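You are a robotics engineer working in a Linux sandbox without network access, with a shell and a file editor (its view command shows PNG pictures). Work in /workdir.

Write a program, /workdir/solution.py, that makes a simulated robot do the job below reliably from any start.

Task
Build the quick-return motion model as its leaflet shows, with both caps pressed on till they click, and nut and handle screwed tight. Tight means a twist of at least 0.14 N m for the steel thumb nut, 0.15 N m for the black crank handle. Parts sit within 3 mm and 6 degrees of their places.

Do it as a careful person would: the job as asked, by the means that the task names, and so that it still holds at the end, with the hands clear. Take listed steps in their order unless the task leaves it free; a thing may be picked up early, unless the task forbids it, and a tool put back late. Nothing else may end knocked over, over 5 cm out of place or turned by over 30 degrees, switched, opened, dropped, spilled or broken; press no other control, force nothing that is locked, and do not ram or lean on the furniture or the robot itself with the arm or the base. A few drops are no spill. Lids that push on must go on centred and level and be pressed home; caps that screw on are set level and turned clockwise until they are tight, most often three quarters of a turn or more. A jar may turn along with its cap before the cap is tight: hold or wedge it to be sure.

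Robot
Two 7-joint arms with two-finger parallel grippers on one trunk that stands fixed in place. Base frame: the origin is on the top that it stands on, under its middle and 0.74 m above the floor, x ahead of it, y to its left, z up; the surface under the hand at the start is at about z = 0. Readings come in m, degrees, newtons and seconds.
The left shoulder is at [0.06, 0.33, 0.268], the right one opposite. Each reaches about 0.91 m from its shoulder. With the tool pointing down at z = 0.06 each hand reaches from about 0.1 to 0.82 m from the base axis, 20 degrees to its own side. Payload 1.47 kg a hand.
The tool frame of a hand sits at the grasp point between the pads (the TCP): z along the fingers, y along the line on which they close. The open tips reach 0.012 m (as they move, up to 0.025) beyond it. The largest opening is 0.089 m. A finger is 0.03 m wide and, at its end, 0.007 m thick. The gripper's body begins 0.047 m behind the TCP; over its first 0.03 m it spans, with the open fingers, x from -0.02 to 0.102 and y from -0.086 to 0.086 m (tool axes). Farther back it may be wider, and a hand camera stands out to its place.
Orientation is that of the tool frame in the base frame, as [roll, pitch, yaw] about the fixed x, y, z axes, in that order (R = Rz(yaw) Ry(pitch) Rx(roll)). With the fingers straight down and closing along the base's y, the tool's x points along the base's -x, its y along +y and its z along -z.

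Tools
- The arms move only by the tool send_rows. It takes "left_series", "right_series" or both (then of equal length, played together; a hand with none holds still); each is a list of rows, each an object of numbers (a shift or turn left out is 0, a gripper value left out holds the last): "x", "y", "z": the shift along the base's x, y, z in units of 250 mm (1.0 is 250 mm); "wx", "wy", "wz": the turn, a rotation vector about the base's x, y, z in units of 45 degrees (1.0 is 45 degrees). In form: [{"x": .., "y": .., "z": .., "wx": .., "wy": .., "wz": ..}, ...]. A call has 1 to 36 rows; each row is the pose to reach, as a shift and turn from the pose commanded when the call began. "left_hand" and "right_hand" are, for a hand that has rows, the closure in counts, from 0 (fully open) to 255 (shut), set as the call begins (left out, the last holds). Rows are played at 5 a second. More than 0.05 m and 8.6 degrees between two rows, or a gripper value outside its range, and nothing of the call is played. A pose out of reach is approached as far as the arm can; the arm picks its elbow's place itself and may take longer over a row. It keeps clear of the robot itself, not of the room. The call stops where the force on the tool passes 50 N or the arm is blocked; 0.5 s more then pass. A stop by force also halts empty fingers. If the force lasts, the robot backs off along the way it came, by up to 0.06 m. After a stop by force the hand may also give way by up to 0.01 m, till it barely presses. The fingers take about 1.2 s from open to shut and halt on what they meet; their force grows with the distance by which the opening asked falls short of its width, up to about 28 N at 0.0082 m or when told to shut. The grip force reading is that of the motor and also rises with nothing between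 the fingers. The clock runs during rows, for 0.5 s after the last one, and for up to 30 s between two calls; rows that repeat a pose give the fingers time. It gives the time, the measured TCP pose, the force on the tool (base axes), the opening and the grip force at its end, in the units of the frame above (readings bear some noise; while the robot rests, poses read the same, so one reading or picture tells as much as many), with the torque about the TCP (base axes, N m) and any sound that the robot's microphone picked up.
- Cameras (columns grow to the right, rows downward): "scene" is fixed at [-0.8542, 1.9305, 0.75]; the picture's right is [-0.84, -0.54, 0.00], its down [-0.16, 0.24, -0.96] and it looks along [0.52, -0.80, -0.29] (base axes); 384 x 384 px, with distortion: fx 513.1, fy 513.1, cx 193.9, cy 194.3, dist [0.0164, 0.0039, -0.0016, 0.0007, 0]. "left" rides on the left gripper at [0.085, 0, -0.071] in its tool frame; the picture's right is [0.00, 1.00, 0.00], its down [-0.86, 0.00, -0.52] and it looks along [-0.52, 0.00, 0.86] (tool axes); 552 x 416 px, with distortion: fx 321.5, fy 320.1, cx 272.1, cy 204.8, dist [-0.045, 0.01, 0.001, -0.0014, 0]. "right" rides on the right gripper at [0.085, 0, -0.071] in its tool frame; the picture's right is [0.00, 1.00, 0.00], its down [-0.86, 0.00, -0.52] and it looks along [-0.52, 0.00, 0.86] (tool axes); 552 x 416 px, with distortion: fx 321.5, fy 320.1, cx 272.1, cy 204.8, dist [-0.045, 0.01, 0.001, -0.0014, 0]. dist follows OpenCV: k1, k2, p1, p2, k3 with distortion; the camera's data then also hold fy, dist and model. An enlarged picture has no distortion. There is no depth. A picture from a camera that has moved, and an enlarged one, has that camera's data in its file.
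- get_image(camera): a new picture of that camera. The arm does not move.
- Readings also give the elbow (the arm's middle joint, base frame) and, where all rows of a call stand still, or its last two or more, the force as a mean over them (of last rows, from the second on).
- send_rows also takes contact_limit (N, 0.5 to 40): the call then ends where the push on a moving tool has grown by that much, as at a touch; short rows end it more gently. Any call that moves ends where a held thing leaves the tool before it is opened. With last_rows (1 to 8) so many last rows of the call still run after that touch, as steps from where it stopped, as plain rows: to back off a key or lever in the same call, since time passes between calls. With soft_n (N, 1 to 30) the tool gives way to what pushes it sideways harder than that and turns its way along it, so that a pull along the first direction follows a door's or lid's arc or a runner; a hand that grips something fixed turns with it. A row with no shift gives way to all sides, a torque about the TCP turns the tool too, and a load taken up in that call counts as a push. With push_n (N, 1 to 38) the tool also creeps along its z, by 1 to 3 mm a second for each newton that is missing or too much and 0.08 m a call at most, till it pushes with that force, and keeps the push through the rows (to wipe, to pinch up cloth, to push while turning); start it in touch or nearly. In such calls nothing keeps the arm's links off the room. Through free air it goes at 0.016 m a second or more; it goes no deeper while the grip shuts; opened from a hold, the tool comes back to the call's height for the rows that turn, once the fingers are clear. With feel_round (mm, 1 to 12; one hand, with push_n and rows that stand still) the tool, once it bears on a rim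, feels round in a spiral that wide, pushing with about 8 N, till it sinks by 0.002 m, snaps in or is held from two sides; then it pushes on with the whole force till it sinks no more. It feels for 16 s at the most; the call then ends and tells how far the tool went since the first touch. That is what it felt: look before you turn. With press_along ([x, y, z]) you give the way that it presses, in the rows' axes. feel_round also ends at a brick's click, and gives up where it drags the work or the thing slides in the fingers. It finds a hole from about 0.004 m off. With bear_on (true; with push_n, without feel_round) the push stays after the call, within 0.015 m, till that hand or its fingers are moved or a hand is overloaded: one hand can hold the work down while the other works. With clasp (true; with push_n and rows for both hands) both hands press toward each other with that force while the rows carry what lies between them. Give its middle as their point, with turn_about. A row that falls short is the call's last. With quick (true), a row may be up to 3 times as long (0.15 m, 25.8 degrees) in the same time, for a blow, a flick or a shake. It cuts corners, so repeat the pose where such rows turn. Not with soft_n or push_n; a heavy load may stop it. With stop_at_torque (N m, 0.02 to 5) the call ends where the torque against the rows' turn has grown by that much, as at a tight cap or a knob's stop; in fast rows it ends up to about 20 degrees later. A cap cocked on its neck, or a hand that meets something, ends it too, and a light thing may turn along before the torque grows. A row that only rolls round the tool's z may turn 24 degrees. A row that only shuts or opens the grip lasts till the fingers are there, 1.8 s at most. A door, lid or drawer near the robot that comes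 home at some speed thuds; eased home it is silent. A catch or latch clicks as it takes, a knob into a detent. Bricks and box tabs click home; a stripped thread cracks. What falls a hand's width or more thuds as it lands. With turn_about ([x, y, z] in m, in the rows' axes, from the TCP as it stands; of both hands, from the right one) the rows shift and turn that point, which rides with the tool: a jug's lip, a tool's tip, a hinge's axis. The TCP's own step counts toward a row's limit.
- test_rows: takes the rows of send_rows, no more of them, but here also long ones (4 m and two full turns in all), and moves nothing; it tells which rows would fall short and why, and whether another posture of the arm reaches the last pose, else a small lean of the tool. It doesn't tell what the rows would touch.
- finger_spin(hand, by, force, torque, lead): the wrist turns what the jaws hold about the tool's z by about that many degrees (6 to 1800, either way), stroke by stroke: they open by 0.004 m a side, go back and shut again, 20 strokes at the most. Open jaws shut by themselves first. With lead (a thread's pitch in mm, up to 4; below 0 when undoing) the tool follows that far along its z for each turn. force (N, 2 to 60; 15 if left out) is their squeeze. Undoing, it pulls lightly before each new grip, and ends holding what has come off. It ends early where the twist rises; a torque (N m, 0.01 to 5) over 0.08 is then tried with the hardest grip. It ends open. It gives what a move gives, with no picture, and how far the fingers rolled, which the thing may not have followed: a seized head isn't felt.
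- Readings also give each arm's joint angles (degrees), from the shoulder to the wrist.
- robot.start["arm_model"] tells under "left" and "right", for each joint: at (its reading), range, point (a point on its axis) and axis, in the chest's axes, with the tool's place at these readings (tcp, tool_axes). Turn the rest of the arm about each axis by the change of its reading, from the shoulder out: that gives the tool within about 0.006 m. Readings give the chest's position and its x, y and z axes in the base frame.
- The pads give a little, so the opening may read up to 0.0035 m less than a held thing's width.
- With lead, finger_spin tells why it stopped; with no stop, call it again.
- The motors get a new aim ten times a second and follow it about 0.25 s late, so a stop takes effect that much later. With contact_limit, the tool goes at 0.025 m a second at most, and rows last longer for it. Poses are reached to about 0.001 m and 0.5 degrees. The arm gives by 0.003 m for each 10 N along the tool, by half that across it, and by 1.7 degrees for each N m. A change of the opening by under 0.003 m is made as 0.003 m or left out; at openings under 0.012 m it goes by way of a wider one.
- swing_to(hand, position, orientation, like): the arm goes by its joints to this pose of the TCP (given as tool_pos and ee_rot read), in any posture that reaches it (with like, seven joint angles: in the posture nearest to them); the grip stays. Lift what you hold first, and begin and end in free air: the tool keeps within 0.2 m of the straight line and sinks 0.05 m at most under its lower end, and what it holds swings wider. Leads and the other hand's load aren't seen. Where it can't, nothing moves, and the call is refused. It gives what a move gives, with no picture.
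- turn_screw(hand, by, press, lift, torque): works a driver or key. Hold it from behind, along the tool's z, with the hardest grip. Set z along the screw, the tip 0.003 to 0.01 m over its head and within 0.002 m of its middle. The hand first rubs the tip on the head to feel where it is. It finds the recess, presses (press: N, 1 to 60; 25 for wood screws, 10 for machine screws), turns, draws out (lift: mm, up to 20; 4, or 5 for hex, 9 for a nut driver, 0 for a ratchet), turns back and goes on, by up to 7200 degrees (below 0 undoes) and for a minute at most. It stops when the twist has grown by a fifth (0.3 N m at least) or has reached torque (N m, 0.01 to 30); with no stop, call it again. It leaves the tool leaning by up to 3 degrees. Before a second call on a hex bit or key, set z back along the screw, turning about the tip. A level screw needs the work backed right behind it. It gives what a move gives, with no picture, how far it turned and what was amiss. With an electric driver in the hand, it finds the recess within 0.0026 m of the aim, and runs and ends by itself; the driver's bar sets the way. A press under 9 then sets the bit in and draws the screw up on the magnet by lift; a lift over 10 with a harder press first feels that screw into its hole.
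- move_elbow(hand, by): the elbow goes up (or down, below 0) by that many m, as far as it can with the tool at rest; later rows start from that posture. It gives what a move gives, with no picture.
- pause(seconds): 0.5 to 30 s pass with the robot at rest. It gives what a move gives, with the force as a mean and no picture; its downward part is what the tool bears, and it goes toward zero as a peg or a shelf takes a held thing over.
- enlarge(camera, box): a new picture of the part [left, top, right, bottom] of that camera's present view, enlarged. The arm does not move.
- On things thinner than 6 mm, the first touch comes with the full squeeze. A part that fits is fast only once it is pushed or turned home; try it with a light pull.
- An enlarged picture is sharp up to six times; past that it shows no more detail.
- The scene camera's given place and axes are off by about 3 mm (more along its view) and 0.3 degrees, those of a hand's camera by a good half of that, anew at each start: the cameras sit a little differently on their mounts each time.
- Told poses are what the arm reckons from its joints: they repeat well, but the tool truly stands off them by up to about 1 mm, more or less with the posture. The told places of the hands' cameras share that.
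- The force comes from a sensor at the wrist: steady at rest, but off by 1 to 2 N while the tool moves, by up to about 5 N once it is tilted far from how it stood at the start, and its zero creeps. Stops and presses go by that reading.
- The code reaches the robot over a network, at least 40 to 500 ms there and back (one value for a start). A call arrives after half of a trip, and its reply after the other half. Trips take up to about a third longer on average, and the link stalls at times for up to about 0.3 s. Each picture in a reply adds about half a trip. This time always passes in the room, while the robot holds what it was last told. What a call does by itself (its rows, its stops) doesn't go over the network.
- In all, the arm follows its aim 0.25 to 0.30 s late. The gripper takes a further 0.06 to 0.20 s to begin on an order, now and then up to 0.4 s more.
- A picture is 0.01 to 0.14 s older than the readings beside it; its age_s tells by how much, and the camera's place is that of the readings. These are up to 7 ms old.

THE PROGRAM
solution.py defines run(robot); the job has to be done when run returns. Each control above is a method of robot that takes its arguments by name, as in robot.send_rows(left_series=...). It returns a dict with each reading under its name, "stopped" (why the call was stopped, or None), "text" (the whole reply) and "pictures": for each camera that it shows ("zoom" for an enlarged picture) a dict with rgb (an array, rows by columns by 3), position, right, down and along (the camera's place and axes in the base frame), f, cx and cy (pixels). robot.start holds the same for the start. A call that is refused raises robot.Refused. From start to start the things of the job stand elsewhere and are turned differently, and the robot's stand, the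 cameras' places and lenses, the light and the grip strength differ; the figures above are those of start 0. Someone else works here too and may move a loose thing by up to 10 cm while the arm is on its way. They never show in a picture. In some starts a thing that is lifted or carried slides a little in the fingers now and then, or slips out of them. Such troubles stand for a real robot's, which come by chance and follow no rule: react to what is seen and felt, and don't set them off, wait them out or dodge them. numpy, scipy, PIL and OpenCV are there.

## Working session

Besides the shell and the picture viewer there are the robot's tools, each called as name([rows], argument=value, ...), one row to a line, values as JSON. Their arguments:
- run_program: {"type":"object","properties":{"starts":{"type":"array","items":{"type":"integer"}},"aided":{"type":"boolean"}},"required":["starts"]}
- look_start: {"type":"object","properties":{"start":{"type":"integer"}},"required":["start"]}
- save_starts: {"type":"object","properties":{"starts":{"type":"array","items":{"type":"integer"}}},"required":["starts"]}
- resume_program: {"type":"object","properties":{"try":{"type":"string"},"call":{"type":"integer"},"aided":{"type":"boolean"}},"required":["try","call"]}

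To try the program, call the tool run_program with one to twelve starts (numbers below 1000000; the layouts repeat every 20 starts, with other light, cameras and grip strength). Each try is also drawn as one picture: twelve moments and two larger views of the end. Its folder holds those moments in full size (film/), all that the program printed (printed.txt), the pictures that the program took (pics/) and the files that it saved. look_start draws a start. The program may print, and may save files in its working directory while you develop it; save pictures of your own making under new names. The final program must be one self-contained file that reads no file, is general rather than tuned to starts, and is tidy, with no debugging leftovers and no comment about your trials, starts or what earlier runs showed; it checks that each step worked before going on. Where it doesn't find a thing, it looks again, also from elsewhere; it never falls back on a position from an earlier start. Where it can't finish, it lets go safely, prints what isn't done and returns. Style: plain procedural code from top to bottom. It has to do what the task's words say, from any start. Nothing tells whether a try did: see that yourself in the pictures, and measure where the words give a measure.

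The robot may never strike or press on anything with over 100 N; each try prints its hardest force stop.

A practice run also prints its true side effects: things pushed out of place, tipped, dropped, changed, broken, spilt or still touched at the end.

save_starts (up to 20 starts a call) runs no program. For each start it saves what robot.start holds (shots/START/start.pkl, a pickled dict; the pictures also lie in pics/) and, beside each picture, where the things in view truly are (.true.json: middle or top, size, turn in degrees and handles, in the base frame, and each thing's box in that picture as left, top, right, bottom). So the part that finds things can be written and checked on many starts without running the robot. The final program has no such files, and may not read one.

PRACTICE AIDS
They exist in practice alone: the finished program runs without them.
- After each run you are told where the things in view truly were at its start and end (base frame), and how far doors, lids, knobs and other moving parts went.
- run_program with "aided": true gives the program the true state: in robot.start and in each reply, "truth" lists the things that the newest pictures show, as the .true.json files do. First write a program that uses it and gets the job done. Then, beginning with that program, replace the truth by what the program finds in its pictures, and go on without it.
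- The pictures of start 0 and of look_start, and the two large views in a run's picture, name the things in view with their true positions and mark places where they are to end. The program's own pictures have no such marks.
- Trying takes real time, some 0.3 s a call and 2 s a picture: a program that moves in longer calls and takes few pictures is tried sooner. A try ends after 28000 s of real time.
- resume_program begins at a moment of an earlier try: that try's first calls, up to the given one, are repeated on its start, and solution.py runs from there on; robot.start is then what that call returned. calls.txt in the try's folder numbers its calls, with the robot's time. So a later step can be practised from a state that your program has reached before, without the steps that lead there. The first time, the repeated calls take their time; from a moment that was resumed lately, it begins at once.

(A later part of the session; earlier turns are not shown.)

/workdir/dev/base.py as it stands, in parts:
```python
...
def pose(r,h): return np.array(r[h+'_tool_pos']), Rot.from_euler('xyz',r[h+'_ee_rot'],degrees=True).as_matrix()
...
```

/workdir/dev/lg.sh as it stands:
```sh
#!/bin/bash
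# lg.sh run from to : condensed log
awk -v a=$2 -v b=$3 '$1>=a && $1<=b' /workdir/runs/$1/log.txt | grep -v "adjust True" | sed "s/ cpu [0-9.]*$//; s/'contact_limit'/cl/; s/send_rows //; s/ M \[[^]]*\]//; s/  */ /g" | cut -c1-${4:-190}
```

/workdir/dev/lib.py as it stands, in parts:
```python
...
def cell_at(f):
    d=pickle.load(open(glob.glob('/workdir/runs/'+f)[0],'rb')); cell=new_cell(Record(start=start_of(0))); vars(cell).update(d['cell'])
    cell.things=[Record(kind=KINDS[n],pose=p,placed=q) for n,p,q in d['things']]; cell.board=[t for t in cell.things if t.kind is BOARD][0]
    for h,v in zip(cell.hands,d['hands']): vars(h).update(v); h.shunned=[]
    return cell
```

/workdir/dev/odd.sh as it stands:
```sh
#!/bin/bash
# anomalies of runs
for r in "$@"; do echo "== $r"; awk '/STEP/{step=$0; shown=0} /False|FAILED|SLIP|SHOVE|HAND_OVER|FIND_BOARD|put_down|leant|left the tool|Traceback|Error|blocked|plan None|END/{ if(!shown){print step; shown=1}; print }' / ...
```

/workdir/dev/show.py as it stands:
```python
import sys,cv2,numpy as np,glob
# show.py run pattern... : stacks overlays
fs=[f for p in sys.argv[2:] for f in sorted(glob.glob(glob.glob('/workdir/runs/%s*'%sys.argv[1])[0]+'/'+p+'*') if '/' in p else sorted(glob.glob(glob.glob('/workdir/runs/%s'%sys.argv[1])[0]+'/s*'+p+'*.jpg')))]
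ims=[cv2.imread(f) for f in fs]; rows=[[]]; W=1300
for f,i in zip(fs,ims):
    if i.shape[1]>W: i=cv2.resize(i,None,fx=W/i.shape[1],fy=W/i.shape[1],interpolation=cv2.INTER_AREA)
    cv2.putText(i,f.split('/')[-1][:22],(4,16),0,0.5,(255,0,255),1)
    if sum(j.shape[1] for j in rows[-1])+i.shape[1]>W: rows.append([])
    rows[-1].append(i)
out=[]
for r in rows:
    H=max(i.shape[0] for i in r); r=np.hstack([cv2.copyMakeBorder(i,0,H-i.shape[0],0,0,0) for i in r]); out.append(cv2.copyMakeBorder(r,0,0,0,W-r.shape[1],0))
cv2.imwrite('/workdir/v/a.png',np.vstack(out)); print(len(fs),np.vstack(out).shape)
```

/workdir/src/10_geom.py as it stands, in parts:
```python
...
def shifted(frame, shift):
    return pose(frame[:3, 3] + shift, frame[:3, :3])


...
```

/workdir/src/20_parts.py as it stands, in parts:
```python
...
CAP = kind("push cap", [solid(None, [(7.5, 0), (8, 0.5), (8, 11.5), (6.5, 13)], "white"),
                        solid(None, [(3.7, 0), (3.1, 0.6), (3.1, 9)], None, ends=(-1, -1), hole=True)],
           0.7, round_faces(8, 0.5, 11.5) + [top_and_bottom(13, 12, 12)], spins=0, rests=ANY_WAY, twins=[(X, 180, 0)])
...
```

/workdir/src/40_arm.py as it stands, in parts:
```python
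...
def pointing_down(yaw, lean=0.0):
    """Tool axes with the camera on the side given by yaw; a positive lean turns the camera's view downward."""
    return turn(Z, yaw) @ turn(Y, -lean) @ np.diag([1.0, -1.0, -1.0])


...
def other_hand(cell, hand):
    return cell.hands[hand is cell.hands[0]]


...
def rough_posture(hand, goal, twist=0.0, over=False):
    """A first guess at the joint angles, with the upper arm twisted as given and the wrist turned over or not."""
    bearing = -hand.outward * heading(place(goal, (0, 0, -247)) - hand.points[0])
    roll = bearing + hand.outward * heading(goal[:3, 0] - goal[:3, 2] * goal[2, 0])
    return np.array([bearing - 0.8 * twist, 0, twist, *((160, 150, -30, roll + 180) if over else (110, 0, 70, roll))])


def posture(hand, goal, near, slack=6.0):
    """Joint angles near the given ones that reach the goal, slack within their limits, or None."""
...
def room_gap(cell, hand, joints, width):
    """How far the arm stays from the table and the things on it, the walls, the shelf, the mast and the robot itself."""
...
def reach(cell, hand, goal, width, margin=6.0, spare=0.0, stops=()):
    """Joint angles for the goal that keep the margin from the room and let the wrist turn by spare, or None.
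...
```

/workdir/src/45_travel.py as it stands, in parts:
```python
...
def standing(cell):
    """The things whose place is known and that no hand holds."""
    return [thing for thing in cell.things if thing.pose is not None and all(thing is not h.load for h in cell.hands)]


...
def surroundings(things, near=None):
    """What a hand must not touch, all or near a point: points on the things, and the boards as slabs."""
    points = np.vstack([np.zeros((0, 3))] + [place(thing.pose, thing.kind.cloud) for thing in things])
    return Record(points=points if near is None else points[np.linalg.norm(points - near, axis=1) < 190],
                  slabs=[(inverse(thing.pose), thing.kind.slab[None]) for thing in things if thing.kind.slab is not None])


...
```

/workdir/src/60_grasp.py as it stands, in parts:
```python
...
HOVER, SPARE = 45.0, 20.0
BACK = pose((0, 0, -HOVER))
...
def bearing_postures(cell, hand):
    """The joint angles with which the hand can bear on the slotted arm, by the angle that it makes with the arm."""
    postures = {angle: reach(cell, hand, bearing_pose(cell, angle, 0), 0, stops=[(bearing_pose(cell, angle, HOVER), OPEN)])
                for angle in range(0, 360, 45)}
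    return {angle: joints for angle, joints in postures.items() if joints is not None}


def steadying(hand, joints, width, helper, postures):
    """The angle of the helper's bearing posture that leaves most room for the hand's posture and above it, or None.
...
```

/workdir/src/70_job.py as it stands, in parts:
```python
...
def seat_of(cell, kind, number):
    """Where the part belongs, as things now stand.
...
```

run_program(starts=[121,123,133,127,131,134], aided=true)

```text
start 121: the program ran to its end; ended at 1398 s after 756 calls; force stops 0; side effects: none; picture: runs/052_start121/film.png
truly, at the start (base frame, m): motion board middle [0.281, 0.054, 0.028], turned -87.0 degrees; blue crank wheel middle [0.206, 0.369, 0.027], turned -8.0 degrees; orange timing pin middle [0.359, 0.287, 0.026], turned -138.0 degrees; yellow slotted arm middle [0.457, 0.437, 0.02], turned -28.0 degrees; brass slide block middle [0.29, 0.29, 0.013], turned -7.0 degrees; guide rail middle [0.343, -0.209, 0.015], turned 11.0 degrees; guide rail middle [0.487, -0.375, 0.006], turned -93.0 degrees; green ram middle [0.474, -0.255, 0.03], turned -89.0 degrees; black link middle [0.225, -0.346, 0.021], turned -4.0 degrees; curved red arrow middle [0.257, -0.189, 0.014], turned -135.0 degrees; double red arrow middle [0.345, -0.363, 0.014], turned -173.0 degrees; white push cap middle [0.478, 0.393, 0.015], turned 177.0 degrees; steel thumb nut middle [0.428, 0.36, 0.015], turned 112.0 degrees; black crank handle middle [0.333, 0.384, 0.019], turned 106.0 degrees; motion model leaflet middle [0.624, 0.04, 0.133], turned -90.0 degrees; parts board middle [0.315, -0.274, 0.009], turned -94.0 degrees
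truly, at the end (base frame, m): motion board middle [0.281, 0.054, 0.028], turned -87.0 degrees; blue crank wheel middle [0.312, 0.085, 0.038], turned -87.0 degrees; orange timing pin middle [0.279, 0.084, 0.026], turned -144.0 degrees; yellow slotted arm middle [0.334, 0.087, 0.049], turned -75.0 degrees; guide rail middle [0.249, -0.012, 0.023], turned -87.0 degrees; guide rail middle [0.251, -0.051, 0.023], turned -87.0 degrees; green ram middle [0.289, -0.03, 0.038], turned -87.0 degrees; black link middle [0.325, -0.021, 0.048], turned 14.0 degrees; curved red arrow middle [0.255, 0.085, 0.022], turned -87.0 degrees; double red arrow middle [0.252, -0.084, 0.022], turned -87.0 degrees; white push cap middle [0.289, -0.03, 0.058], turned 108.0 degrees; white push cap middle [0.361, -0.012, 0.058], turned 127.0 degrees; steel thumb nut middle [0.306, 0.185, 0.051], turned 73.0 degrees; black crank handle middle [0.334, 0.086, 0.058], turned 45.0 degrees; parts board middle [0.323, 0.41, 0.014], turned -81.0 degrees; parts board middle [0.315, -0.274, 0.009], turned -94.0 degrees
The model is built: both caps clicked, and the nut and the handle are tight.

start 123: the program ran to its end; ended at 1173 s after 615 calls; force stops 0; side effects: none; picture: runs/052_start123/film.png
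truly, at the start (base frame, m): motion board middle [0.292, 0.062, 0.028], turned 171.0 degrees; blue crank wheel middle [0.247, 0.284, 0.027], turned -176.0 degrees; orange timing pin middle [0.324, 0.248, 0.026], turned 38.0 degrees; yellow slotted arm middle [0.278, 0.447, 0.025], turned -146.0 degrees; brass slide block middle [0.343, 0.401, 0.013], turned 75.0 degrees; guide rail middle [0.282, -0.153, 0.015], turned -103.0 degrees; guide rail middle [0.424, -0.373, 0.015], turned -65.0 degrees; green ram middle [0.263, -0.273, 0.03], turned 166.0 degrees; black link middle [0.23, -0.324, 0.021], turned -13.0 degrees; curved red arrow middle [0.443, -0.238, 0.014], turned -176.0 degrees; double red arrow middle [0.26, -0.392, 0.012], turned -106.0 degrees; white push cap middle [0.438, 0.514, 0.01], turned -150.0 degrees; white push cap middle [0.409, 0.343, 0.015], turned -107.0 degrees; steel thumb nut middle [0.524, 0.307, 0.01], turned 76.0 degrees; black crank handle middle [0.528, 0.458, 0.015], turned 109.0 degrees; parts board middle [0.356, 0.375, 0.014], turned -90.0 degrees
truly, at the end (base frame, m): motion board middle [0.292, 0.062, 0.028], turned 171.0 degrees; blue crank wheel middle [0.316, 0.026, 0.038], turned 169.0 degrees; orange timing pin middle [0.322, 0.058, 0.026], turned -22.0 degrees; yellow slotted arm middle [0.313, 0.004, 0.049], turned -177.0 degrees; brass slide block middle [0.312, 0.004, 0.042], turned 4.0 degrees; guide rail middle [0.234, 0.108, 0.023], turned -9.0 degrees; green ram middle [0.209, 0.072, 0.038], turned 171.0 degrees; black link middle [0.209, 0.035, 0.048], turned -89.0 degrees; curved red arrow middle [0.328, 0.081, 0.022], turned 171.0 degrees; double red arrow middle [0.164, 0.119, 0.022], turned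 -9.0 degrees; white push cap middle [0.209, 0.072, 0.058], turned 54.0 degrees; white push cap middle [0.21, -0.002, 0.058], turned -177.0 degrees; steel thumb nut middle [0.415, 0.009, 0.051], turned -40.0 degrees; black crank handle middle [0.312, 0.004, 0.058], turned 44.0 degrees; parts board middle [0.356, 0.375, 0.014], turned -90.0 degrees; parts board middle [0.33, -0.267, 0.009], turned -103.0 degrees
The model is built: both caps clicked, and the nut and the handle are tight.

start 133: the program ran to its end; ended at 374 s after 222 calls; force stops 0; side effects: none; picture: runs/052_start133/film.png
truly, at the start (base frame, m): motion board middle [0.316, -0.043, 0.028], turned -87.0 degrees; blue crank wheel middle [0.187, 0.204, 0.026], turned -21.0 degrees; orange timing pin middle [0.481, 0.272, 0.026], turned -107.0 degrees; yellow slotted arm middle [0.25, 0.309, 0.02], turned 174.0 degrees; brass slide block middle [0.401, 0.36, 0.013], turned -69.0 degrees; guide rail middle [0.284, -0.255, 0.015], turned -90.0 degrees; guide rail middle [0.353, -0.469, 0.015], turned -85.0 degrees; green ram middle [0.247, -0.313, 0.03], turned -13.0 degrees; black link middle [0.271, -0.433, 0.021], turned 0.0 degrees; curved red arrow middle [0.355, -0.343, 0.014], turned -134.0 degrees; double red arrow middle [0.512, -0.325, 0.014], turned -8.0 degrees; white push cap middle [0.42, 0.181, 0.015], turned -107.0 degrees; white push cap middle [0.255, 0.309, 0.015], turned -102.0 degrees; steel thumb nut middle [0.525, 0.305, 0.009], turned -6.0 degrees; black crank handle middle [0.409, 0.274, 0.019], turned -52.0 degrees; parts board middle [0.356, -0.355, 0.009], turned -90.0 degrees
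truly, at the end (base frame, m): motion board middle [0.316, -0.043, 0.028], turned -87.0 degrees; blue crank wheel middle [0.346, -0.011, 0.038], turned -88.0 degrees; orange timing pin middle [0.313, -0.013, 0.026], turned -76.0 degrees; yellow slotted arm middle [0.371, -0.009, 0.047], turned -74.0 degrees; brass slide block middle [0.36, 0.015, 0.037], turned 174.0 degrees; guide rail middle [0.284, -0.255, 0.015], turned -90.0 degrees; guide rail middle [0.353, -0.469, 0.015], turned -85.0 degrees; green ram middle [0.247, -0.313, 0.03], turned -13.0 degrees; black link middle [0.271, -0.433, 0.021], turned 0.0 degrees; curved red arrow middle [0.355, -0.343, 0.014], turned -134.0 degrees; double red arrow middle [0.512, -0.325, 0.014], turned -8.0 degrees; white push cap middle [0.42, 0.181, 0.015], turned -107.0 degrees; white push cap middle [0.255, 0.309, 0.015], turned -102.0 degrees; steel thumb nut middle [0.525, 0.305, 0.009], turned -6.0 degrees; black crank handle middle [0.409, 0.274, 0.019], turned -52.0 degrees; parts board middle [0.356, -0.355, 0.009], turned -90.0 degrees
Not fitted: slide block, guide rail, guide rail, ram, link, push cap, push cap, crank handle, thumb nut, double arrow, curved arrow

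start 127: the program ran to its end; ended at 1179 s after 756 calls; force stops 0; side effects: none; picture: runs/052_start127/film.png
truly, at the start (base frame, m): motion board middle [0.322, -0.041, 0.028], turned -173.0 degrees; blue crank wheel middle [0.187, 0.228, 0.027], turned 158.0 degrees; orange timing pin middle [0.454, 0.215, 0.026], turned -177.0 degrees; yellow slotted arm middle [0.24, 0.428, 0.02], turned -1.0 degrees; brass slide block middle [0.403, 0.172, 0.013], turned -77.0 degrees; guide rail middle [0.355, -0.493, 0.013], turned 111.0 degrees; guide rail middle [0.284, -0.303, 0.015], turned -90.0 degrees; green ram middle [0.185, -0.361, 0.027], turned 89.0 degrees; black link middle [0.271, -0.433, 0.021], turned 0.0 degrees; curved red arrow middle [0.413, -0.355, 0.014], turned -128.0 degrees; double red arrow middle [0.519, -0.454, 0.013], turned -12.0 degrees; white push cap middle [0.461, 0.395, 0.015], turned 174.0 degrees; white push cap middle [0.303, 0.27, 0.015], turned -31.0 degrees; steel thumb nut middle [0.399, 0.333, 0.015], turned -64.0 degrees; black crank handle middle [0.474, 0.346, 0.019], turned -71.0 degrees; motion model leaflet middle [0.622, 0.019, 0.133], turned -93.0 degrees
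truly, at the end (base frame, m): motion board middle [0.251, -0.101, 0.028], turned -174.0 degrees; blue crank wheel middle [0.284, -0.129, 0.038], turned -173.0 degrees; orange timing pin middle [0.28, -0.097, 0.026], turned 126.0 degrees; yellow slotted arm middle [0.286, -0.152, 0.049], turned -162.0 degrees; brass slide block middle [0.286, -0.151, 0.042], turned -162.0 degrees; guide rail middle [0.143, -0.077, 0.023], turned -174.0 degrees; guide rail middle [0.183, -0.073, 0.023], turned 6.0 degrees; green ram middle [0.167, -0.112, 0.038], turned 6.0 degrees; black link middle [0.178, -0.148, 0.046], turned 107.0 degrees; curved red arrow middle [0.413, -0.355, 0.014], turned -128.0 degrees; double red arrow middle [0.519, -0.454, 0.013], turned -12.0 degrees; white push cap middle [0.461, 0.395, 0.015], turned 174.0 degrees; white push cap middle [0.46, -0.04, 0.007], turned -51.0 degrees; steel thumb nut middle [0.399, 0.333, 0.015], turned -64.0 degrees; black crank handle middle [0.474, 0.346, 0.019], turned -71.0 degrees; parts board middle [0.356, -0.355, 0.009], turned -90.0 degrees
Not fitted: push cap, push cap, crank handle, thumb nut, double arrow, curved arrow

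start 131: the program ran to its end; ended at 1348 s after 712 calls; force stops 0; side effects: none; picture: runs/052_start131/film.png
truly, at the start (base frame, m): motion board middle [0.302, -0.085, 0.028], turned -92.0 degrees; blue crank wheel middle [0.243, 0.171, 0.027], turned -85.0 degrees; orange timing pin middle [0.458, 0.182, 0.026], turned 171.0 degrees; yellow slotted arm middle [0.247, 0.285, 0.02], turned 16.0 degrees; brass slide block middle [0.5, 0.252, 0.01], turned -131.0 degrees; guide rail middle [0.23, -0.327, 0.015], turned -81.0 degrees; guide rail middle [0.207, -0.434, 0.015], turned -39.0 degrees; green ram middle [0.406, -0.263, 0.016], turned 117.0 degrees; black link middle [0.233, -0.526, 0.021], turned 5.0 degrees; curved red arrow middle [0.322, -0.409, 0.014], turned 55.0 degrees; double red arrow middle [0.416, -0.522, 0.014], turned 21.0 degrees; white push cap middle [0.349, 0.186, 0.015], turned 68.0 degrees; white push cap middle [0.24, 0.256, 0.015], turned 58.0 degrees; steel thumb nut middle [0.238, 0.362, 0.015], turned -121.0 degrees; black crank handle middle [0.344, 0.384, 0.015], turned -176.0 degrees; parts board middle [0.329, 0.24, 0.014], turned -85.0 degrees
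truly, at the end (base frame, m): motion board middle [0.302, -0.085, 0.028], turned -92.0 degrees; blue crank wheel middle [0.336, -0.056, 0.038], turned -94.0 degrees; orange timing pin middle [0.303, -0.054, 0.026], turned 121.0 degrees; yellow slotted arm middle [0.357, -0.057, 0.048], turned -80.0 degrees; brass slide block middle [0.358, -0.058, 0.042], turned 9.0 degrees; guide rail middle [0.264, -0.147, 0.023], turned -92.0 degrees; guide rail middle [0.262, -0.187, 0.023], turned -93.0 degrees; green ram middle [0.301, -0.169, 0.038], turned 88.0 degrees; black link middle [0.338, -0.163, 0.048], turned 8.0 degrees; curved red arrow middle [0.279, -0.051, 0.022], turned -93.0 degrees; double red arrow middle [0.261, -0.219, 0.022], turned 88.0 degrees; white push cap middle [0.375, -0.158, 0.058], turned 35.0 degrees; white push cap middle [0.301, -0.169, 0.058], turned 12.0 degrees; steel thumb nut middle [0.34, 0.044, 0.052], turned -13.0 degrees; black crank handle middle [0.358, -0.058, 0.058], turned -163.0 degrees; parts board middle [0.329, 0.24, 0.014], turned -85.0 degrees
The model is built: both caps clicked, and the nut and the handle are tight.

start 134: the program ran to its end; ended at 1278 s after 711 calls; force stops 0; side effects: none; picture: runs/052_start134/film.png
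truly, at the start (base frame, m): motion board middle [0.311, -0.04, 0.028], turned -90.0 degrees; blue crank wheel middle [0.188, 0.192, 0.026], turned 39.0 degrees; orange timing pin middle [0.386, 0.227, 0.026], turned 20.0 degrees; yellow slotted arm middle [0.315, 0.365, 0.027], turned 22.0 degrees; brass slide block middle [0.305, 0.187, 0.013], turned -130.0 degrees; guide rail middle [0.174, -0.296, 0.006], turned -138.0 degrees; guide rail middle [0.318, -0.23, 0.015], turned 92.0 degrees; green ram middle [0.405, -0.306, 0.03], turned 179.0 degrees; black link middle [0.271, -0.433, 0.021], turned 0.0 degrees; curved red arrow middle [0.512, -0.357, 0.014], turned -71.0 degrees; double red arrow middle [0.392, -0.422, 0.014], turned 140.0 degrees; white push cap middle [0.322, 0.288, 0.015], turned 93.0 degrees; white push cap middle [0.339, 0.248, 0.015], turned 111.0 degrees; steel thumb nut middle [0.523, 0.341, 0.01], turned -103.0 degrees; black crank handle middle [0.46, 0.135, 0.015], turned 71.0 degrees; parts board middle [0.356, -0.355, 0.009], turned -90.0 degrees
truly, at the end (base frame, m): motion board middle [0.311, -0.04, 0.028], turned -90.0 degrees; blue crank wheel middle [0.343, -0.01, 0.038], turned -91.0 degrees; orange timing pin middle [0.31, -0.01, 0.026], turned 7.0 degrees; yellow slotted arm middle [0.365, -0.01, 0.048], turned -78.0 degrees; brass slide block middle [0.365, -0.011, 0.042], turned -167.0 degrees; guide rail middle [0.275, -0.144, 0.023], turned -90.0 degrees; guide rail middle [0.275, -0.104, 0.023], turned 90.0 degrees; green ram middle [0.314, -0.124, 0.038], turned -90.0 degrees; black link middle [0.351, -0.117, 0.048], turned 11.0 degrees; curved red arrow middle [0.286, -0.007, 0.022], turned -90.0 degrees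; double red arrow middle [0.275, -0.176, 0.022], turned 90.0 degrees; white push cap middle [0.314, -0.124, 0.058], turned 40.0 degrees; white push cap middle [0.387, -0.11, 0.058], turned 81.0 degrees; steel thumb nut middle [0.343, 0.09, 0.051], turned -119.0 degrees; black crank handle middle [0.365, -0.011, 0.058], turned 102.0 degrees; parts board middle [0.356, -0.355, 0.009], turned -90.0 degrees
The model is built: both caps clicked, and the nut and the handle are tight.
```

```bash
cd /workdir; dev/lg.sh 052_start133 150 230 200 | grep -v "adjust\|REFUSED" | head -70
```

```text
 154 224 seat True board e0.67 d[ 0.3 -0.3 -0.2] wheel e0.62 d[ 0.6 -0.9 -0.5]
 157 226 load e0.64 d [-0.05, -0.03, -0.03] [0.1 0. 0. ] err [-0.6 0.6 -0.1] tilt 0/0
 159 235 . {cl: 5} | row 27 (right hand): TOUCH {} at [366.6 -3.8 64.4] F [0.1, 0.2, 0.8] w 34.8 rot [-180.0, 12.3, 105.5] 
 159 235 advance left 2.0 F [0.1 0.2 0.8] off [0.26, 0.26]
 159 235 slide_on True short 1 height -0.0 goal z 63.4 err [-0. -0.2 -1.2] tilt 0/0
 169 243 true_pose e0.59 d [0.3 0. 0.2] [ 0.1 -0.1 0.1] err [ 0.3 -0.1 0. ] tilt 0/0 arm [0]
 169 243 seated True e0.59 d [0.3 0. 0. ] truth vs seat err [-0. -0.2 -0.2] tilt 0/0
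 169 243 STEP slide block 0
 173 250 inspect slide block True [400.4 360.4 12.5] s0.61 err [-0.6 0.4 -0.5] tilt 0/0
 173 250 plan left cost 3.10 open +18 pitch 0 lean 0 yaw 21 at [-5. 0. 4.5]
 175 254 grip False w 88.7/20.0
 179 259 inspect slide block False [400.4 360.4 12.5] s0.00 err [-37.6 58.4 -0.5] tilt 0/0
 190 270 inspect slide block True [437.8 301.9 13.3] s0.64 err [-0.2 -0.1 0.3] tilt 0/0
 190 270 plan left cost 3.44 open +18 pitch 0 lean 0 yaw 64 at [0. 0. 4.5]
 196 283 advance left 0.1 F [-0.1 -0.5 0.6] off [0.5, 0.19]
 197 284 grip True w 20.0/20.0
 200 288 load e0.76 d [0.3, 0.01, 1.1] [-0. -0.5 0. ] err [-0.4 0.5 0.4] tilt 1/3
 202 294 . swing_to {'hand': 'left'} | stopped (left hand): the held thing left the tool {} at [363.8 17.9 107.6] F [-0.2, -0.6, 0.6] w 0.0 rot [179.9, -0.4, -72.9] 
 204 298 CLEAR_AFTER_SLIP None
 212 309 inspect slide block True [359.7 15.9 36.3] s0.66 err [-0.3 0.9 -0.7] tilt 90/90
 212 309 plan None
 212 309 SHOVE False
 216 331 inspect slide block True [359.4 15.4 36.4] s0.66 err [-0.6 0.4 -0.6] tilt 90/90
 216 331 plan None
 216 331 SHOVE False
 220 352 inspect slide block True [359.3 15.6 36.3] s0.65 err [-0.7 0.6 -0.7] tilt 90/90
 220 352 plan None
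 220 352 SHOVE False
 220 352 FAILED slide block
 222 374 END real 682 cpu 157 rss 478
```

```bash
cd /workdir; N=60 W=170 dev/odd.sh 052_start127
```

```text
== 052_start127
 71 76 STEP crank wheel 0
 93 114 seat False board e0.00 d[0. 0. 0.]
 130 138 FIND_BOARD_AGAIN True
 332 398 STEP ram 0
 353 459 put_down True [333.4 70.1 77.4] lean 40
 435 576 STEP push cap 0
 456 618 put_down True [369.3 79.4 81.6] lean 0
 477 654 put_down True [369.8 79. 80.7] lean 0
 498 692 put_down True [460.1 -40.8 79.6] lean 0
 520 732 put_down True [460.1 -40.6 79.8] lean 0
 541 773 put_down True [ 369.1 -280.9 88.3] lean 0
 562 814 put_down True [ 369.3 -280.7 88.3] lean 0
 584 857 put_down True [369.5 228.5 88.2] lean 0
 606 899 put_down True [369.6 228.9 87.1] lean 0
 627 939 put_down True [229.7 139.3 79.7] lean 0
 648 976 put_down True [229.6 139.5 81.7] lean 0
 669 1015 put_down True [229.6 139.4 80.9] lean 0
 690 1054 put_down True [370. 79.7 79.8] lean 0
 711 1092 put_down True [369.8 79.5 80.1] lean 0
 732 1132 put_down True [459.7 -40.9 79.5] lean 0
 754 1175 put_down True [459.8 -41. 79.5] lean 0
 754 1175 FAILED push cap
 756 1179 END real 1697 cpu 308 rss 476
```

```bash
cd /workdir; python3 dev/show.py 052_start133 0212 0216; dev/lg.sh 052_start127 380 480 200 | grep -v "adjust\|REFUSED" | head -60
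```

```text
2 (936, 1300, 3)
 385 502 true_pose e0.68 d [-0.1 -1.8 0.1] [-0.4 -0.1 0.2] err [-0.4 -0. -0.3] tilt 0/0 arm [0]
 385 502 seated True e0.30 d [-0.1 -1.8 0. ] truth vs seat err [-0.3 1.8 -0.3] tilt 0/0
 385 502 STEP link 0
 390 508 inspect link True [ 271.1 -432.7 21.2] s0.67 err [0.1 0.3 0.2] tilt 0/0
 390 508 plan right cost 1.76 open +18 pitch 15 lean 15 yaw 0 at [-5.2 0. -1.3]
 396 519 advance left 0.1 F [0.1 0.6 0.2] off [-0.17, -0.34]
 397 520 grip True w 18.0/18.0
 400 524 load e0.74 d [-0.09, -0.08, 0.03] [-0.1 0.2 -0.2] err [-1. 0.1 -0.2] tilt 0/0
 402 527 seat True board e0.63 d[ 0.1 0.5 -0.1]
 406 535 advance left 1.9 F [-1.5 1.5 5.1] off [-0.52, -0.9]
 407 537 . {'push_n': 8} | {} at [ 359.8 -126.7 69.3] F [-1.2, 0.7, 7.4] w 0.0 rot [-180.0, -0.1, -26.6] 
 408 539 . {'push_n': 15} | {} at [ 359.8 -126.7 69.3] F [-1.5, 0.6, 15.3] w 0.0 rot [179.8, -0.1, -26.5] 
 408 539 steady True left height -0.1 [-1.5 0.6 15.3]
 414 547 seat True board e0.73 d[-0. -0.1 0.4] d arm e0.60 d[ 0. -0.1 0.4] ram e0.61 d[-0.6 -0.1 -0. ]
 416 550 load e0.70 d [-0.02, 0.01, 0.01] [ 0. -0. 0.1] err [ 0.3 -0.8 0.2] tilt 0/0
 418 554 . {cl: 6} | row 9 (right hand): TOUCH {} at [ 176.7 -145.8 84.6] F [0.3, 0.4, 0.0] w 18.0 rot [-180.0, 19.8, 107.4] 
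 418 554 advance left 2.2 F [0.3 0.4 0. ] off [0.02, 0.81]
 421 558 advance left 0.1 F [ 0.4 0.6 -0.1] off [-0.2, -0.17]
 423 561 advance left -0.3 F [ 0.3 0.9 -0.3] off [-0.26, 0.53]
 425 565 advance left 0.9 F [0.2 0.2 2.8] off [0.5, -1.04]
 425 565 slide_on True short 0 height -1.1 goal z 69.6 err [-0.6 0.2 1.1] tilt 0/0
 435 576 true_pose e0.33 d [ 0.4 -1.4 1.6] [-0. 0. -0.2] err [-0.3 -1.2 4.8] tilt 0/6 arm [4]
 435 576 seated True e0.29 d [-0.2 -0.4 -0. ] truth vs seat err [-0.6 0.2 3.1] tilt 0/6
 435 576 STEP push cap 0
 439 581 inspect push cap True [302.9 269.7 14. ] s0.66 err [-0.1 -0.3 -1. ] tilt 0/0
 439 581 plan left cost 0.81 open +18 pitch 0 lean 0 yaw -11 at [0. 0. 2.5]
 445 597 advance left 0.3 F [-0.3 0.7 0.7] off [-0.51, -0.44]
 446 598 grip True w 15.8/16.0
 449 603 load e0.63 d [0.3, 0.01, 0.52] [-0. -0.3 -0. ] err [-0.6 0.7 -1.4] tilt 0/0
 452 612 advance left -0.2 F [-0.5 0. 0.5] off [0.55, 0.01]
 456 618 put_down True [369.3 79.4 81.6] lean 0
 460 621 inspect push cap True [371. 78.8 6.4] s0.66 err [ 0. -0.2 -0.6] tilt 0/0
 460 621 plan left cost 0.61 open +18 pitch 0 lean 0 yaw -44 at [0. 0. 1.5]
 466 637 advance left 0.6 F [-0.2 0.5 0.6] off [-0.22, -0.17]
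 467 638 grip True w 15.5/16.0
 470 642 load e0.58 d [0.04, 0.01, -0.02] [-0. 0.3 0. ] err [-0.4 -0.6 0.4] tilt 0/0
 473 649 advance left 0.1 F [-0.7 -0.1 0.5] off [0.25, 0.21]
 477 654 put_down True [369.8 79. 80.7] lean 0
```

View /workdir/v/a.png

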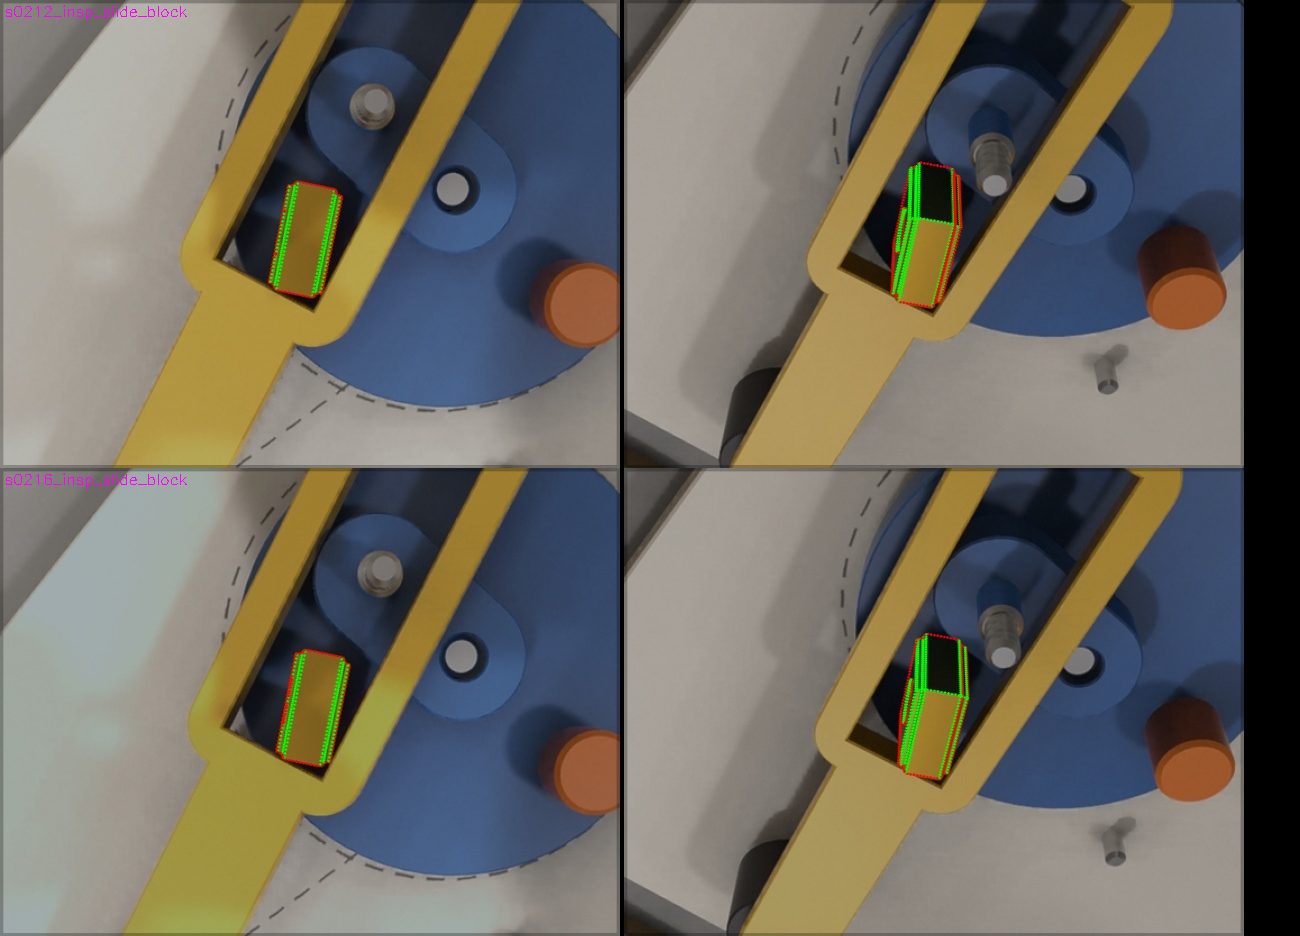

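```bash
cd /workdir; cat > dev/q44.py <<'E'
exec(open('/workdir/dev/lib.py').read())
cell=cell_at('052_start127/c0435.pkl')
cell.spots=[]; cell.cramped=False
seat=seat_of(cell,CAP,0); p=seat.pose[:3,3]; print('seat',p,'mast',cell.mast[:3,3],[h.points[0] for h in cell.hands]); print(cell.hands[1].limits.T)
around=surroundings(standing(cell),p)
for cramped in (False,True):
  cell.cramped=cramped
  for hand in cell.hands:
    helper=other_hand(cell,hand); B=bearing_postures(cell,helper)
    for lean in (0,15,30):
        row=[]
        for yaw in range(-180,180,30):
            tool=pose(p+(0,0,12),pointing_down(yaw,lean)); w=22
            stops=[(shifted(tool,HOVER*Z),w),(tool@BACK,w)]
            j0=reach(cell,hand,tool,w,7,SPARE); j=reach(cell,hand,tool,w,7,SPARE,stops)
            row.append('  . ' if j0 is None else '  s ' if j is None else '%4s'%steadying(hand,j,w,helper,B))
        print(cramped,hand.name,lean,' '.join(row))
hand=cell.hands[1]
for yaw in (-30,30,60,90):
  tool=pose(p+(0,0,12),pointing_down(yaw,0))
  for tw in (0,35,-35,70,-70):
    j=posture(hand,tool,rough_posture(hand,tool,tw),slack=-30)
    print(yaw,tw,j,None if j is None else round(room_gap(cell,hand,j,22)))
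E
python3 dev/q44.py 2>&1 | cut -c1-200
```

```text
seat [ 188.69 -183.55   52.16] mast [0. 0. 0.] [array([ 60.1, 330.1, 268.1]), array([  60.1, -329.9,  268.1])]
[[-175. -116. -175.   -3. -175.  -95. -175.]
 [ 175.  118.  175.  181.  175.  178.  175.]]
False left 0 None   s    s  None None None None None None   .  None None
False left 15 None   s    s  None None  180   .    .    .    .  None None
False left 30 None None None  225  180  180   .    .    .    .  None None
False right 0   .    .    .    .    .    .    .    .    .    .    .    . 
False right 15 None   s    s    45  135   .    .    .    .    .    .    . 
False right 30 None   .    .   225  135   .    .    .    .    .    .  None
True left 0 None   s    s  None None None None None None   .  None None
True left 15 None   s    s  None None  180   .    .    .    .  None None
True left 30 None None None  225  180  180   .    .    .    .  None None
True right 0   s    s    s    s    s    s    s    s    s    s    s    s 
True right 15 None   s    s    45  135  180 None   s    s   180 None None
True right 30 None   .    .   225  135   .    s    .    .    .   180 None
-30 0 None None
-30 35 None None
-30 -35 None None
-30 70 [ -0.04 -79.54  70.   176.43  69.42  80.78  33.36] -1
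-30 -70 [ 97.42 -79.51 -70.   176.46 -69.42  80.75 124.05] -20
30 0 None None
30 35 None None
30 -35 None None
30 70 [ -0.02 -79.56  70.   176.44  69.42  80.8  -26.62] -1
30 -70 [ 97.42 -79.54 -70.   176.47 -69.42  80.77  64.06] -20
60 0 None None
60 35 None None
60 -35 None None
60 70 [ -0.01 -79.58  70.   176.45  69.43  80.82 -56.62] -1
60 -70 [ 97.41 -79.56 -70.   176.47 -69.42  80.79  34.06] -20
90 0 None None
90 35 None None
90 -35 None None
90 70 [ -0.01 -79.6   70.   176.45  69.43  80.83 -86.62] -1
90 -70 [ 97.4  -79.57 -70.   176.48 -69.43  80.8    4.05] -20
```

```bash
cd /workdir; cat src/55_stock.py | sed -n 120,260p; cat src/45_travel.py | sed -n 1,16p; cat dev/drop2.py
```

```text
        if thing.pose is None and not follow_leads(cell, thing, views, region):
            locate(cell, thing)
    return True


def leads(cell, kind, views, region):
    """The likeliest poses of such a thing, each at another place; the model and places tried in vain count for less."""
    def promise(lead):
        doubts = sum(np.linalg.norm((middle_of(lead) - spot)[:2]) < 20 for spot in cell.dead_ends[kind.name])
        return lead.fit.score * 0.7 ** (doubts + over_model(standing(cell), middle_of(lead)[None])[0])

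    found = []
    for lead in sorted(candidates(standing(cell), kind, views, region, 8), key=promise, reverse=True):
        if lead.fit.score > 0.12 and all(np.linalg.norm(middle_of(lead) - middle_of(other)) > 12 for other in found):
            found.append(lead)
    return found


def in_sight(thing, views):
    points = place(thing.pose, thing.kind.cloud[::20])
    return [view for view in views if sample(view.free, project(view, points)[0]).mean() > 0.1]


def account_for_others(cell, sought, views):
    """Fits the other known things to the views, and takes those that are borne out off the search."""
    for thing in standing(cell):
        near = in_sight(thing, views) if thing is not sought else []
        if near and not thing.kind.fixed and not thing.placed:
            frame = refine(thing.kind.model, thing.pose, near, (3, 1.5, 0.7), prior=belief(thing.pose, (3, 3, 2), (3, 3, 5)))
            if support(thing.kind.model, frame, near).score < SURE:
                continue
            thing.pose = frame
        if near and (not thing.placed or thing.kind.model.colour == sought.kind.model.colour):
            explain(near, thing)
        elif near:
            explain_edges(near, thing, screens(cell, thing))


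def share_in_view(hand, tool, points):
    """The share of the points that the camera sees past the fingers and the held part."""
    points = place(inverse(tool), points)
    pixels = project(whole_view(hand, np.eye(4)), points)[0]
    rays = (points + np.linspace(0, 0.7, 20)[:, None, None] * (hand.mount[:3, 3] - points)).reshape(-1, 3)
    gaps = box_gaps(hand_boxes(round(hand.width))[:8], rays)
    if hand.load is not None:
        gaps = np.minimum(gaps, box_gaps(hand.load.kind.model.bounds[None], place(inverse(hand.in_hand), rays)))
    return ((gaps.reshape(20, -1).min(0) > 2) & (pixels > 8).all(1) & (pixels < PICTURE - 8).all(1)).mean()


def two_views(cell, options, points, margin, detail):
    """Pictures of the points from two sides, taken from the best of the options: rows of (merit, hand, tool pose)."""
    centre, views = points.mean(0), []
    around = surroundings(standing(cell), centre)
    while options and len(views) < 2:
        _, hand, stop = options.pop(int(np.argmax([option[0] for option in options])))
        if is_free(around, hand, shifted(stop, -6 * Z), 4) and travel(cell, hand, stop):
            views.append(look(cell, hand, points, margin, detail))
            spreads = [angle_between(camera_of(other, tool)[:3, 3] - centre, views[-1].camera[:3, 3] - centre)
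                       for _, other, tool in options]
            options = [(merit + min(spread, 30) / 40 - 0.3 * (other is not hand), other, tool)
                       for spread, (merit, other, tool) in zip(spreads, options) if spread > 12]
    return views


def close_views(cell, points, margin, detail):
    """Pictures of the points from above and from a slant."""
    centre, options = (points.min(0) + points.max(0)) / 2, []
    for hand, yaw, slant, distance in itertools.product(cell.hands, range(-150, 151, 30), (2, 18, 34), (210, 280)):
        away = centre - hand.points[0]
        if np.linalg.norm(away) < 850:
            for aim in (8, 24):
                stop = viewpoint(centre, heading(away) + yaw, slant, distance, aim)
                options.append((2 * share_in_view(hand, stop, points[::1 + len(points) // 16]) - (hand.load is not None)
                                - abs(yaw) / 400 - slant / 200 - distance / 300 - aim / 100 - np.linalg.norm(away) / 1000,
                                hand, stop))
    return two_views(cell, options, points, margin, detail)


def recognise(cell, thing, views):
    """The best fit of the part near its expected place; a small one that fits badly is tried leaning to all sides."""
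    kind, things, centre = thing.kind, standing(cell), middle_of(thing)
    found = candidates(things, kind, views, lambda points: np.linalg.norm((points - centre)[:, :2], axis=1) < 34, 6)
    best = best_of(found + [fitted(things, kind, thing.pose, views[0], views, 20)])
    for shift in (5, 2) if kind.model.radius < 25 else ():
        leans = itertools.product([turn(Z, angle) for angle in range(0, 360, 45) if best.fit.score < 0.45], kind.rests)
        frames = [pose(middle_of(best), side) @ pose(-shift * X, turn(Y, 35) @ rest) @ pose(-kind.model.centre)
                  for side, rest in leans]
        best = best_of([best] + [scored(things, kind, frame, views, 20) for frame in frames])
    return best


def inspect(cell, thing):
    """Looks closely at the place where the part is thought to be, and again if it lies otherwise; tells if it is there."""
    for _ in range(3):
        centre, views = middle_of(thing), close_views(cell, place(thing.pose, thing.kind.cloud[::10]), 32, 3.5)
        if not views:
            return False
        account_for_others(cell, thing, views)
        best = recognise(cell, thing, views)
        gain = np.mean([fit.edges for fit in fits_apart(thing.kind, best.pose, views)]) / max(best.fit.edges, 0.1)
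        if best.fit.score * max(gain, 1) < SURE:
            return False
        thing.pose = best_twin(thing.kind, best.pose, views)
        if np.linalg.norm(middle_of(thing) - centre) < 12:
            break
    sunk = -height_over_floor(standing(cell), thing.kind, thing.pose)
    if 0.5 < sunk < 3:
        thing.pose = shifted(thing.pose, (sunk - 0.5) * Z)
    return True


def follow_leads(cell, thing, views, region):
    """Inspects the places where the views suggest that the part is; tells whether it was at one of them."""
    for lead in leads(cell, thing.kind, views, region)[:4]:
        thing.pose = lead.pose
        if inspect(cell, thing):
            explain(views, thing)
            return True
        cell.dead_ends[thing.kind.name].append(middle_of(lead))
    thing.pose = None
    return False


def locate(cell, thing):
    """Measures where a loose part is; looks ever more widely if it isn't where it was last seen."""
    last = thing.pose
    if last is not None and inspect(cell, thing):
        return True
    x, y = (380, cell.middle) if last is None else place(last, thing.kind.model.centre)[:2]
    for spots in ([(np.clip(x + 30, 270, 480), y, 0)],
                  [(380, cell.middle + y, 0) for y in (-400, -140, 140, 400)],
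                  [(x, cell.middle + y, yaw) for x, yaw in ((290, 30), (500, -30)) for y in (-420, -210, 0, 250, 520)]):
        views, thing.pose = overviews(cell, spots), None
        account_for_others(cell, thing, views)
        if follow_leads(cell, thing, views, functools.partial(on_table, cell)):
            return True
    return False
# ---------------------------------------------------------------- getting about

ASIDE = ((0, 110, 70), (90, 60, 110), (40, 240, 140))
PARKING = ((400, 340, 320), (350, 500, 320), (220, 620, 320), (330, 340, 440), (60, 700, 330), (470, 400, 420))


def standing(cell):
    """The things whose place is known and that no hand holds."""
    return [thing for thing in cell.things if thing.pose is not None and all(thing is not h.load for h in cell.hands)]


def screens(cell, thing):
    """The models and poses of the fitted parts, which may hide some of the thing."""
    return [(other.kind.model, other.pose) for other in standing(cell) if other.placed and other is not thing]


# random drops in the kinematic mock: drop.py seed count [kind..]
import sys
src=open('/workdir/dev/mock.py').read(); exec(src[:src.index("for s in map(int,sys.argv[1:]):")])
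import signal
class Late(Exception): pass
def late(*a): raise Late
signal.signal(signal.SIGALRM,late)
def scene(seed):
    rng=np.random.default_rng(seed); s=int(rng.integers(20)); cell=cell_of(s); cell.robot=Mock(cell); cell.want=0; step=int(rng.integers(len(STEPS)))
    for k,n in STEPS[:step]:
        th=[t for t in cell.things if t.kind is k and not t.placed][0]; th.pose=seat_of(cell,k,n).pose; th.placed=True
    k,n=STEPS[step]; th=[t for t in cell.things if t.kind is k and not t.placed][0]; seat=seat_of(cell,k,n); others=[o for o in standing(cell) if o is not th]; ar=surroundings(others)
    a,b=middle_of(th),seat.pose[:3,3]
    for _ in range(3000):
        p=b+rng.normal(0,45,3); rest=k.rests[rng.integers(len(k.rests))] if rng.uniform()<0.7 else k.rests[0]
        if k is PIN: rest=turn(X,90)
        R=turn(Z,rng.uniform(0,360))@rest; T=pose(p*(1,1,0)-R@k.model.centre,R); T=shifted(T,-Z*height_over_floor(others,k,T)); pts=place(T,k.cloud[::3]); fl=floor_under(others,pts)
        if on_table(cell,pts).all() and pts[:,0].min()>130 and np.ptp(fl)==0 and fl[0]==BOARD_TOP and cKDTree(ar.points[ar.points[:,2]>fl[0]+0.5][:,:2]).query(pts[:,:2])[0].min()>1.5: th.pose=T; return s,cell,k,n,th
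    return scene(seed+10**6)
if len(sys.argv)>2:
  seeds=range(int(sys.argv[1]),int(sys.argv[1])+int(sys.argv[2])) if sys.argv[1]!='x' else map(int,sys.argv[2:])
  for seed in seeds:
    s,cell,k,n,th=scene(seed); OUT.clear(); t=time.time(); at=middle_of(th).round(); tilt=tilt_of(th.pose); signal.alarm(120)
    try: r=fit_part(cell,k,n)
    except Late: r='LATE'
    signal.alarm(0); o=[]
    for x in OUT:
        if x not in o[-4:]: o.append(x)
    print(seed,'ok' if r is True else 'FAIL %s'%r,'L%d'%s,k.name,'t%.0f'%tilt,at,'%.0fs'%(time.time()-t),' '.join(o)[:150],flush=True)
```

```bash
cd /workdir; cat dev/mock.py | head -70; grep -h "motion board middle" /dev/null; for f in runs/0[2-5]*/log.txt; do if grep -q "FIND_BOARD_AGAIN True" $f; then echo $f $(grep -c "FIND_BOARD_AGAIN" $f); fi; done; ls runs | grep -c start
```

```text
# kinematic stand-in: no vision, no physics
__name__='x'; exec(open('/workdir/dev/p1.py').read())
import os
class Mock:
    class Refused(Exception): pass
    def __init__(s,cell): s.cell=cell; s.n=0; s.dist=0
    def swing_to(s,hand,position,orientation,like):
        h=s.cell.hands[hand=='right']; s.dist+=np.abs(np.array(like)-h.joints).max(); h.joints=np.array(like); h.tool=arm_chain(h,h.joints)[0]; s.n+=1; return dict(stopped=None)
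def take_readings(cell,r):
    if 'left_tool_pos' in r:
        for h in cell.hands: h.joints=np.array(r[h.name+'_joint angles']); h.tool=arm_chain(h,h.joints)[0]; h.width=OPEN; h.force=np.zeros(3)
    return r
OUT=[]
def ik7(hand,goal):
    j=hand.joints.copy()
    for _ in range(60):
        tool,points,axes=arm_chain(hand,j); miss=np.append(goal[:3,3]-tool[:3,3],300*cv2.Rodrigues(goal[:3,:3]@tool[:3,:3].T)[0])
        if np.linalg.norm(miss)<0.3: return j if (j>hand.limits[:,0]).all() and (j<hand.limits[:,1]).all() else None
        E=np.vstack([np.einsum("kij,kj->ik",cross_matrix(axes),tool[:3,3]-points),300*axes.T]); st=np.degrees(np.linalg.solve(E.T@E+60*np.eye(7),E.T@miss)); j=j+st/max(1,np.abs(st).max()/5)
def move(cell,hand,goal,step=30,width=None,rest=0,**o):
    q=ik7(hand,goal)
    if q is None: OUT.append('[NOIK %s]'%hand.joints.round())
    else:
        hand.joints=q; g=room_gap(cell,hand,q,hand.width); a=arms_gap(hand,q,other_hand(cell,hand),other_hand(cell,hand).joints)
        if g<0 or a<5: OUT.append('[gap %.0f %.0f %s %s l%.0f %s]'%(g,a,sys._getframe(1).f_code.co_name,goal[:3,3].round(),lean_of(goal),q.round()))
    hand.tool=goal
    if 'push_n' in o: cell.heard+='snap'; hand.force=Z*o['push_n']
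    if width is not None: hand.width=width if width>0 else getattr(cell,"want",0)*(sys._getframe(2).f_code.co_name=="grip")
    return dict(stopped=None,text='click')
def look(cell,hand,*a): return Record(camera=camera_of(hand,hand.tool))
def refine(model,frame,*a,**k): return frame
def support(*a): return Record(edges=1,score=1)
def inspect(cell,thing): return bool(close_views(cell,place(thing.pose,thing.kind.cloud[::10]),32,3.5)) or OUT.append('[NOVIEW]') or True
def measure_load(cell,hand): pass
def screw_on(cell,hand,l): return True
def true_pose(cell,thing,frame,views): return frame,1
def wrap(name):
    def deco(w):
        f=globals()[name]; globals()[name]=lambda *a,**k:w(f,*a,**k)
    return deco
@wrap('grip')
def _(f,cell,thing,p):
    cell.want=p.width; OUT.append('%s%.1f'%(p.hand.name[0],p.cost)+('+%d'%round(p.opening-p.width) if p.opening-p.width<17 else '')+('p%.0f'%lean_of(p.frame) if lean_of(p.frame)>1 else '')); return f(cell,thing,p)
@wrap('travel')
def _(f,cell,hand,goal,*a):
    n=len(hand.shunned); r=f(cell,hand,goal,*a)
    if not r and len(hand.shunned)>n: 
        j=hand.shunned[n]; ws=list(routes(cell,hand,goal,j)); o=other_hand(cell,hand)
        OUT.append('[T%s %s]'%(hand.name[0],'noroute' if not ws else 'arm%.0f'%max(min(arms_gap(hand,q,o,o.joints) for q in postures_along(hand,w)) for w in ws))); cell.failed=(hand,goal)
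    return r
@wrap('put_down')
def _(f,cell,hand):
    th=hand.load; r=f(cell,hand); OUT.append('lay' if r else '[NOLAY]')
    if r:
        t=tilt_of(th.pose); z=th.pose[:3,2]; w=Z if t<45 else -Z if t>135 else unit(z*(1,1,0)); th.pose=turned_about(th.pose,middle_of(th),turn_onto(z,w)); th.pose=shifted(th.pose,-Z*height_over_floor(standing(cell),th.kind,th.pose)); OUT.append('%.0f'%t)
    return r
@wrap('shove')
def _(f,cell,th):
    a=middle_of(th); r=f(cell,th); OUT.append('shove %s %s'%(r,(middle_of(th)-a).round()))
    if r and (tilt_of(th.pose)<50 or 'arrow' in th.kind.name): th.pose=turned_about(th.pose,middle_of(th),turn_onto(th.pose[:3,2],Z)); th.pose=shifted(th.pose,-Z*height_over_floor(standing(cell),th.kind,th.pose))
    return r
for nm in ('hand_over','steady_arm','line_up','check_seated','press_on','adjust'):
    @wrap(nm)
    def _(f,*a,nm=nm):
        r=f(*a)
        if not r: OUT.append('[no %s]'%nm)
        return r
if os.environ.get('PM'):
    @wrap('seating_now')
    def _(f,cell,hand,seat):
runs/029_start8/log.txt 21
runs/040_start83/log.txt 1
runs/052_start127/log.txt 1
166
```

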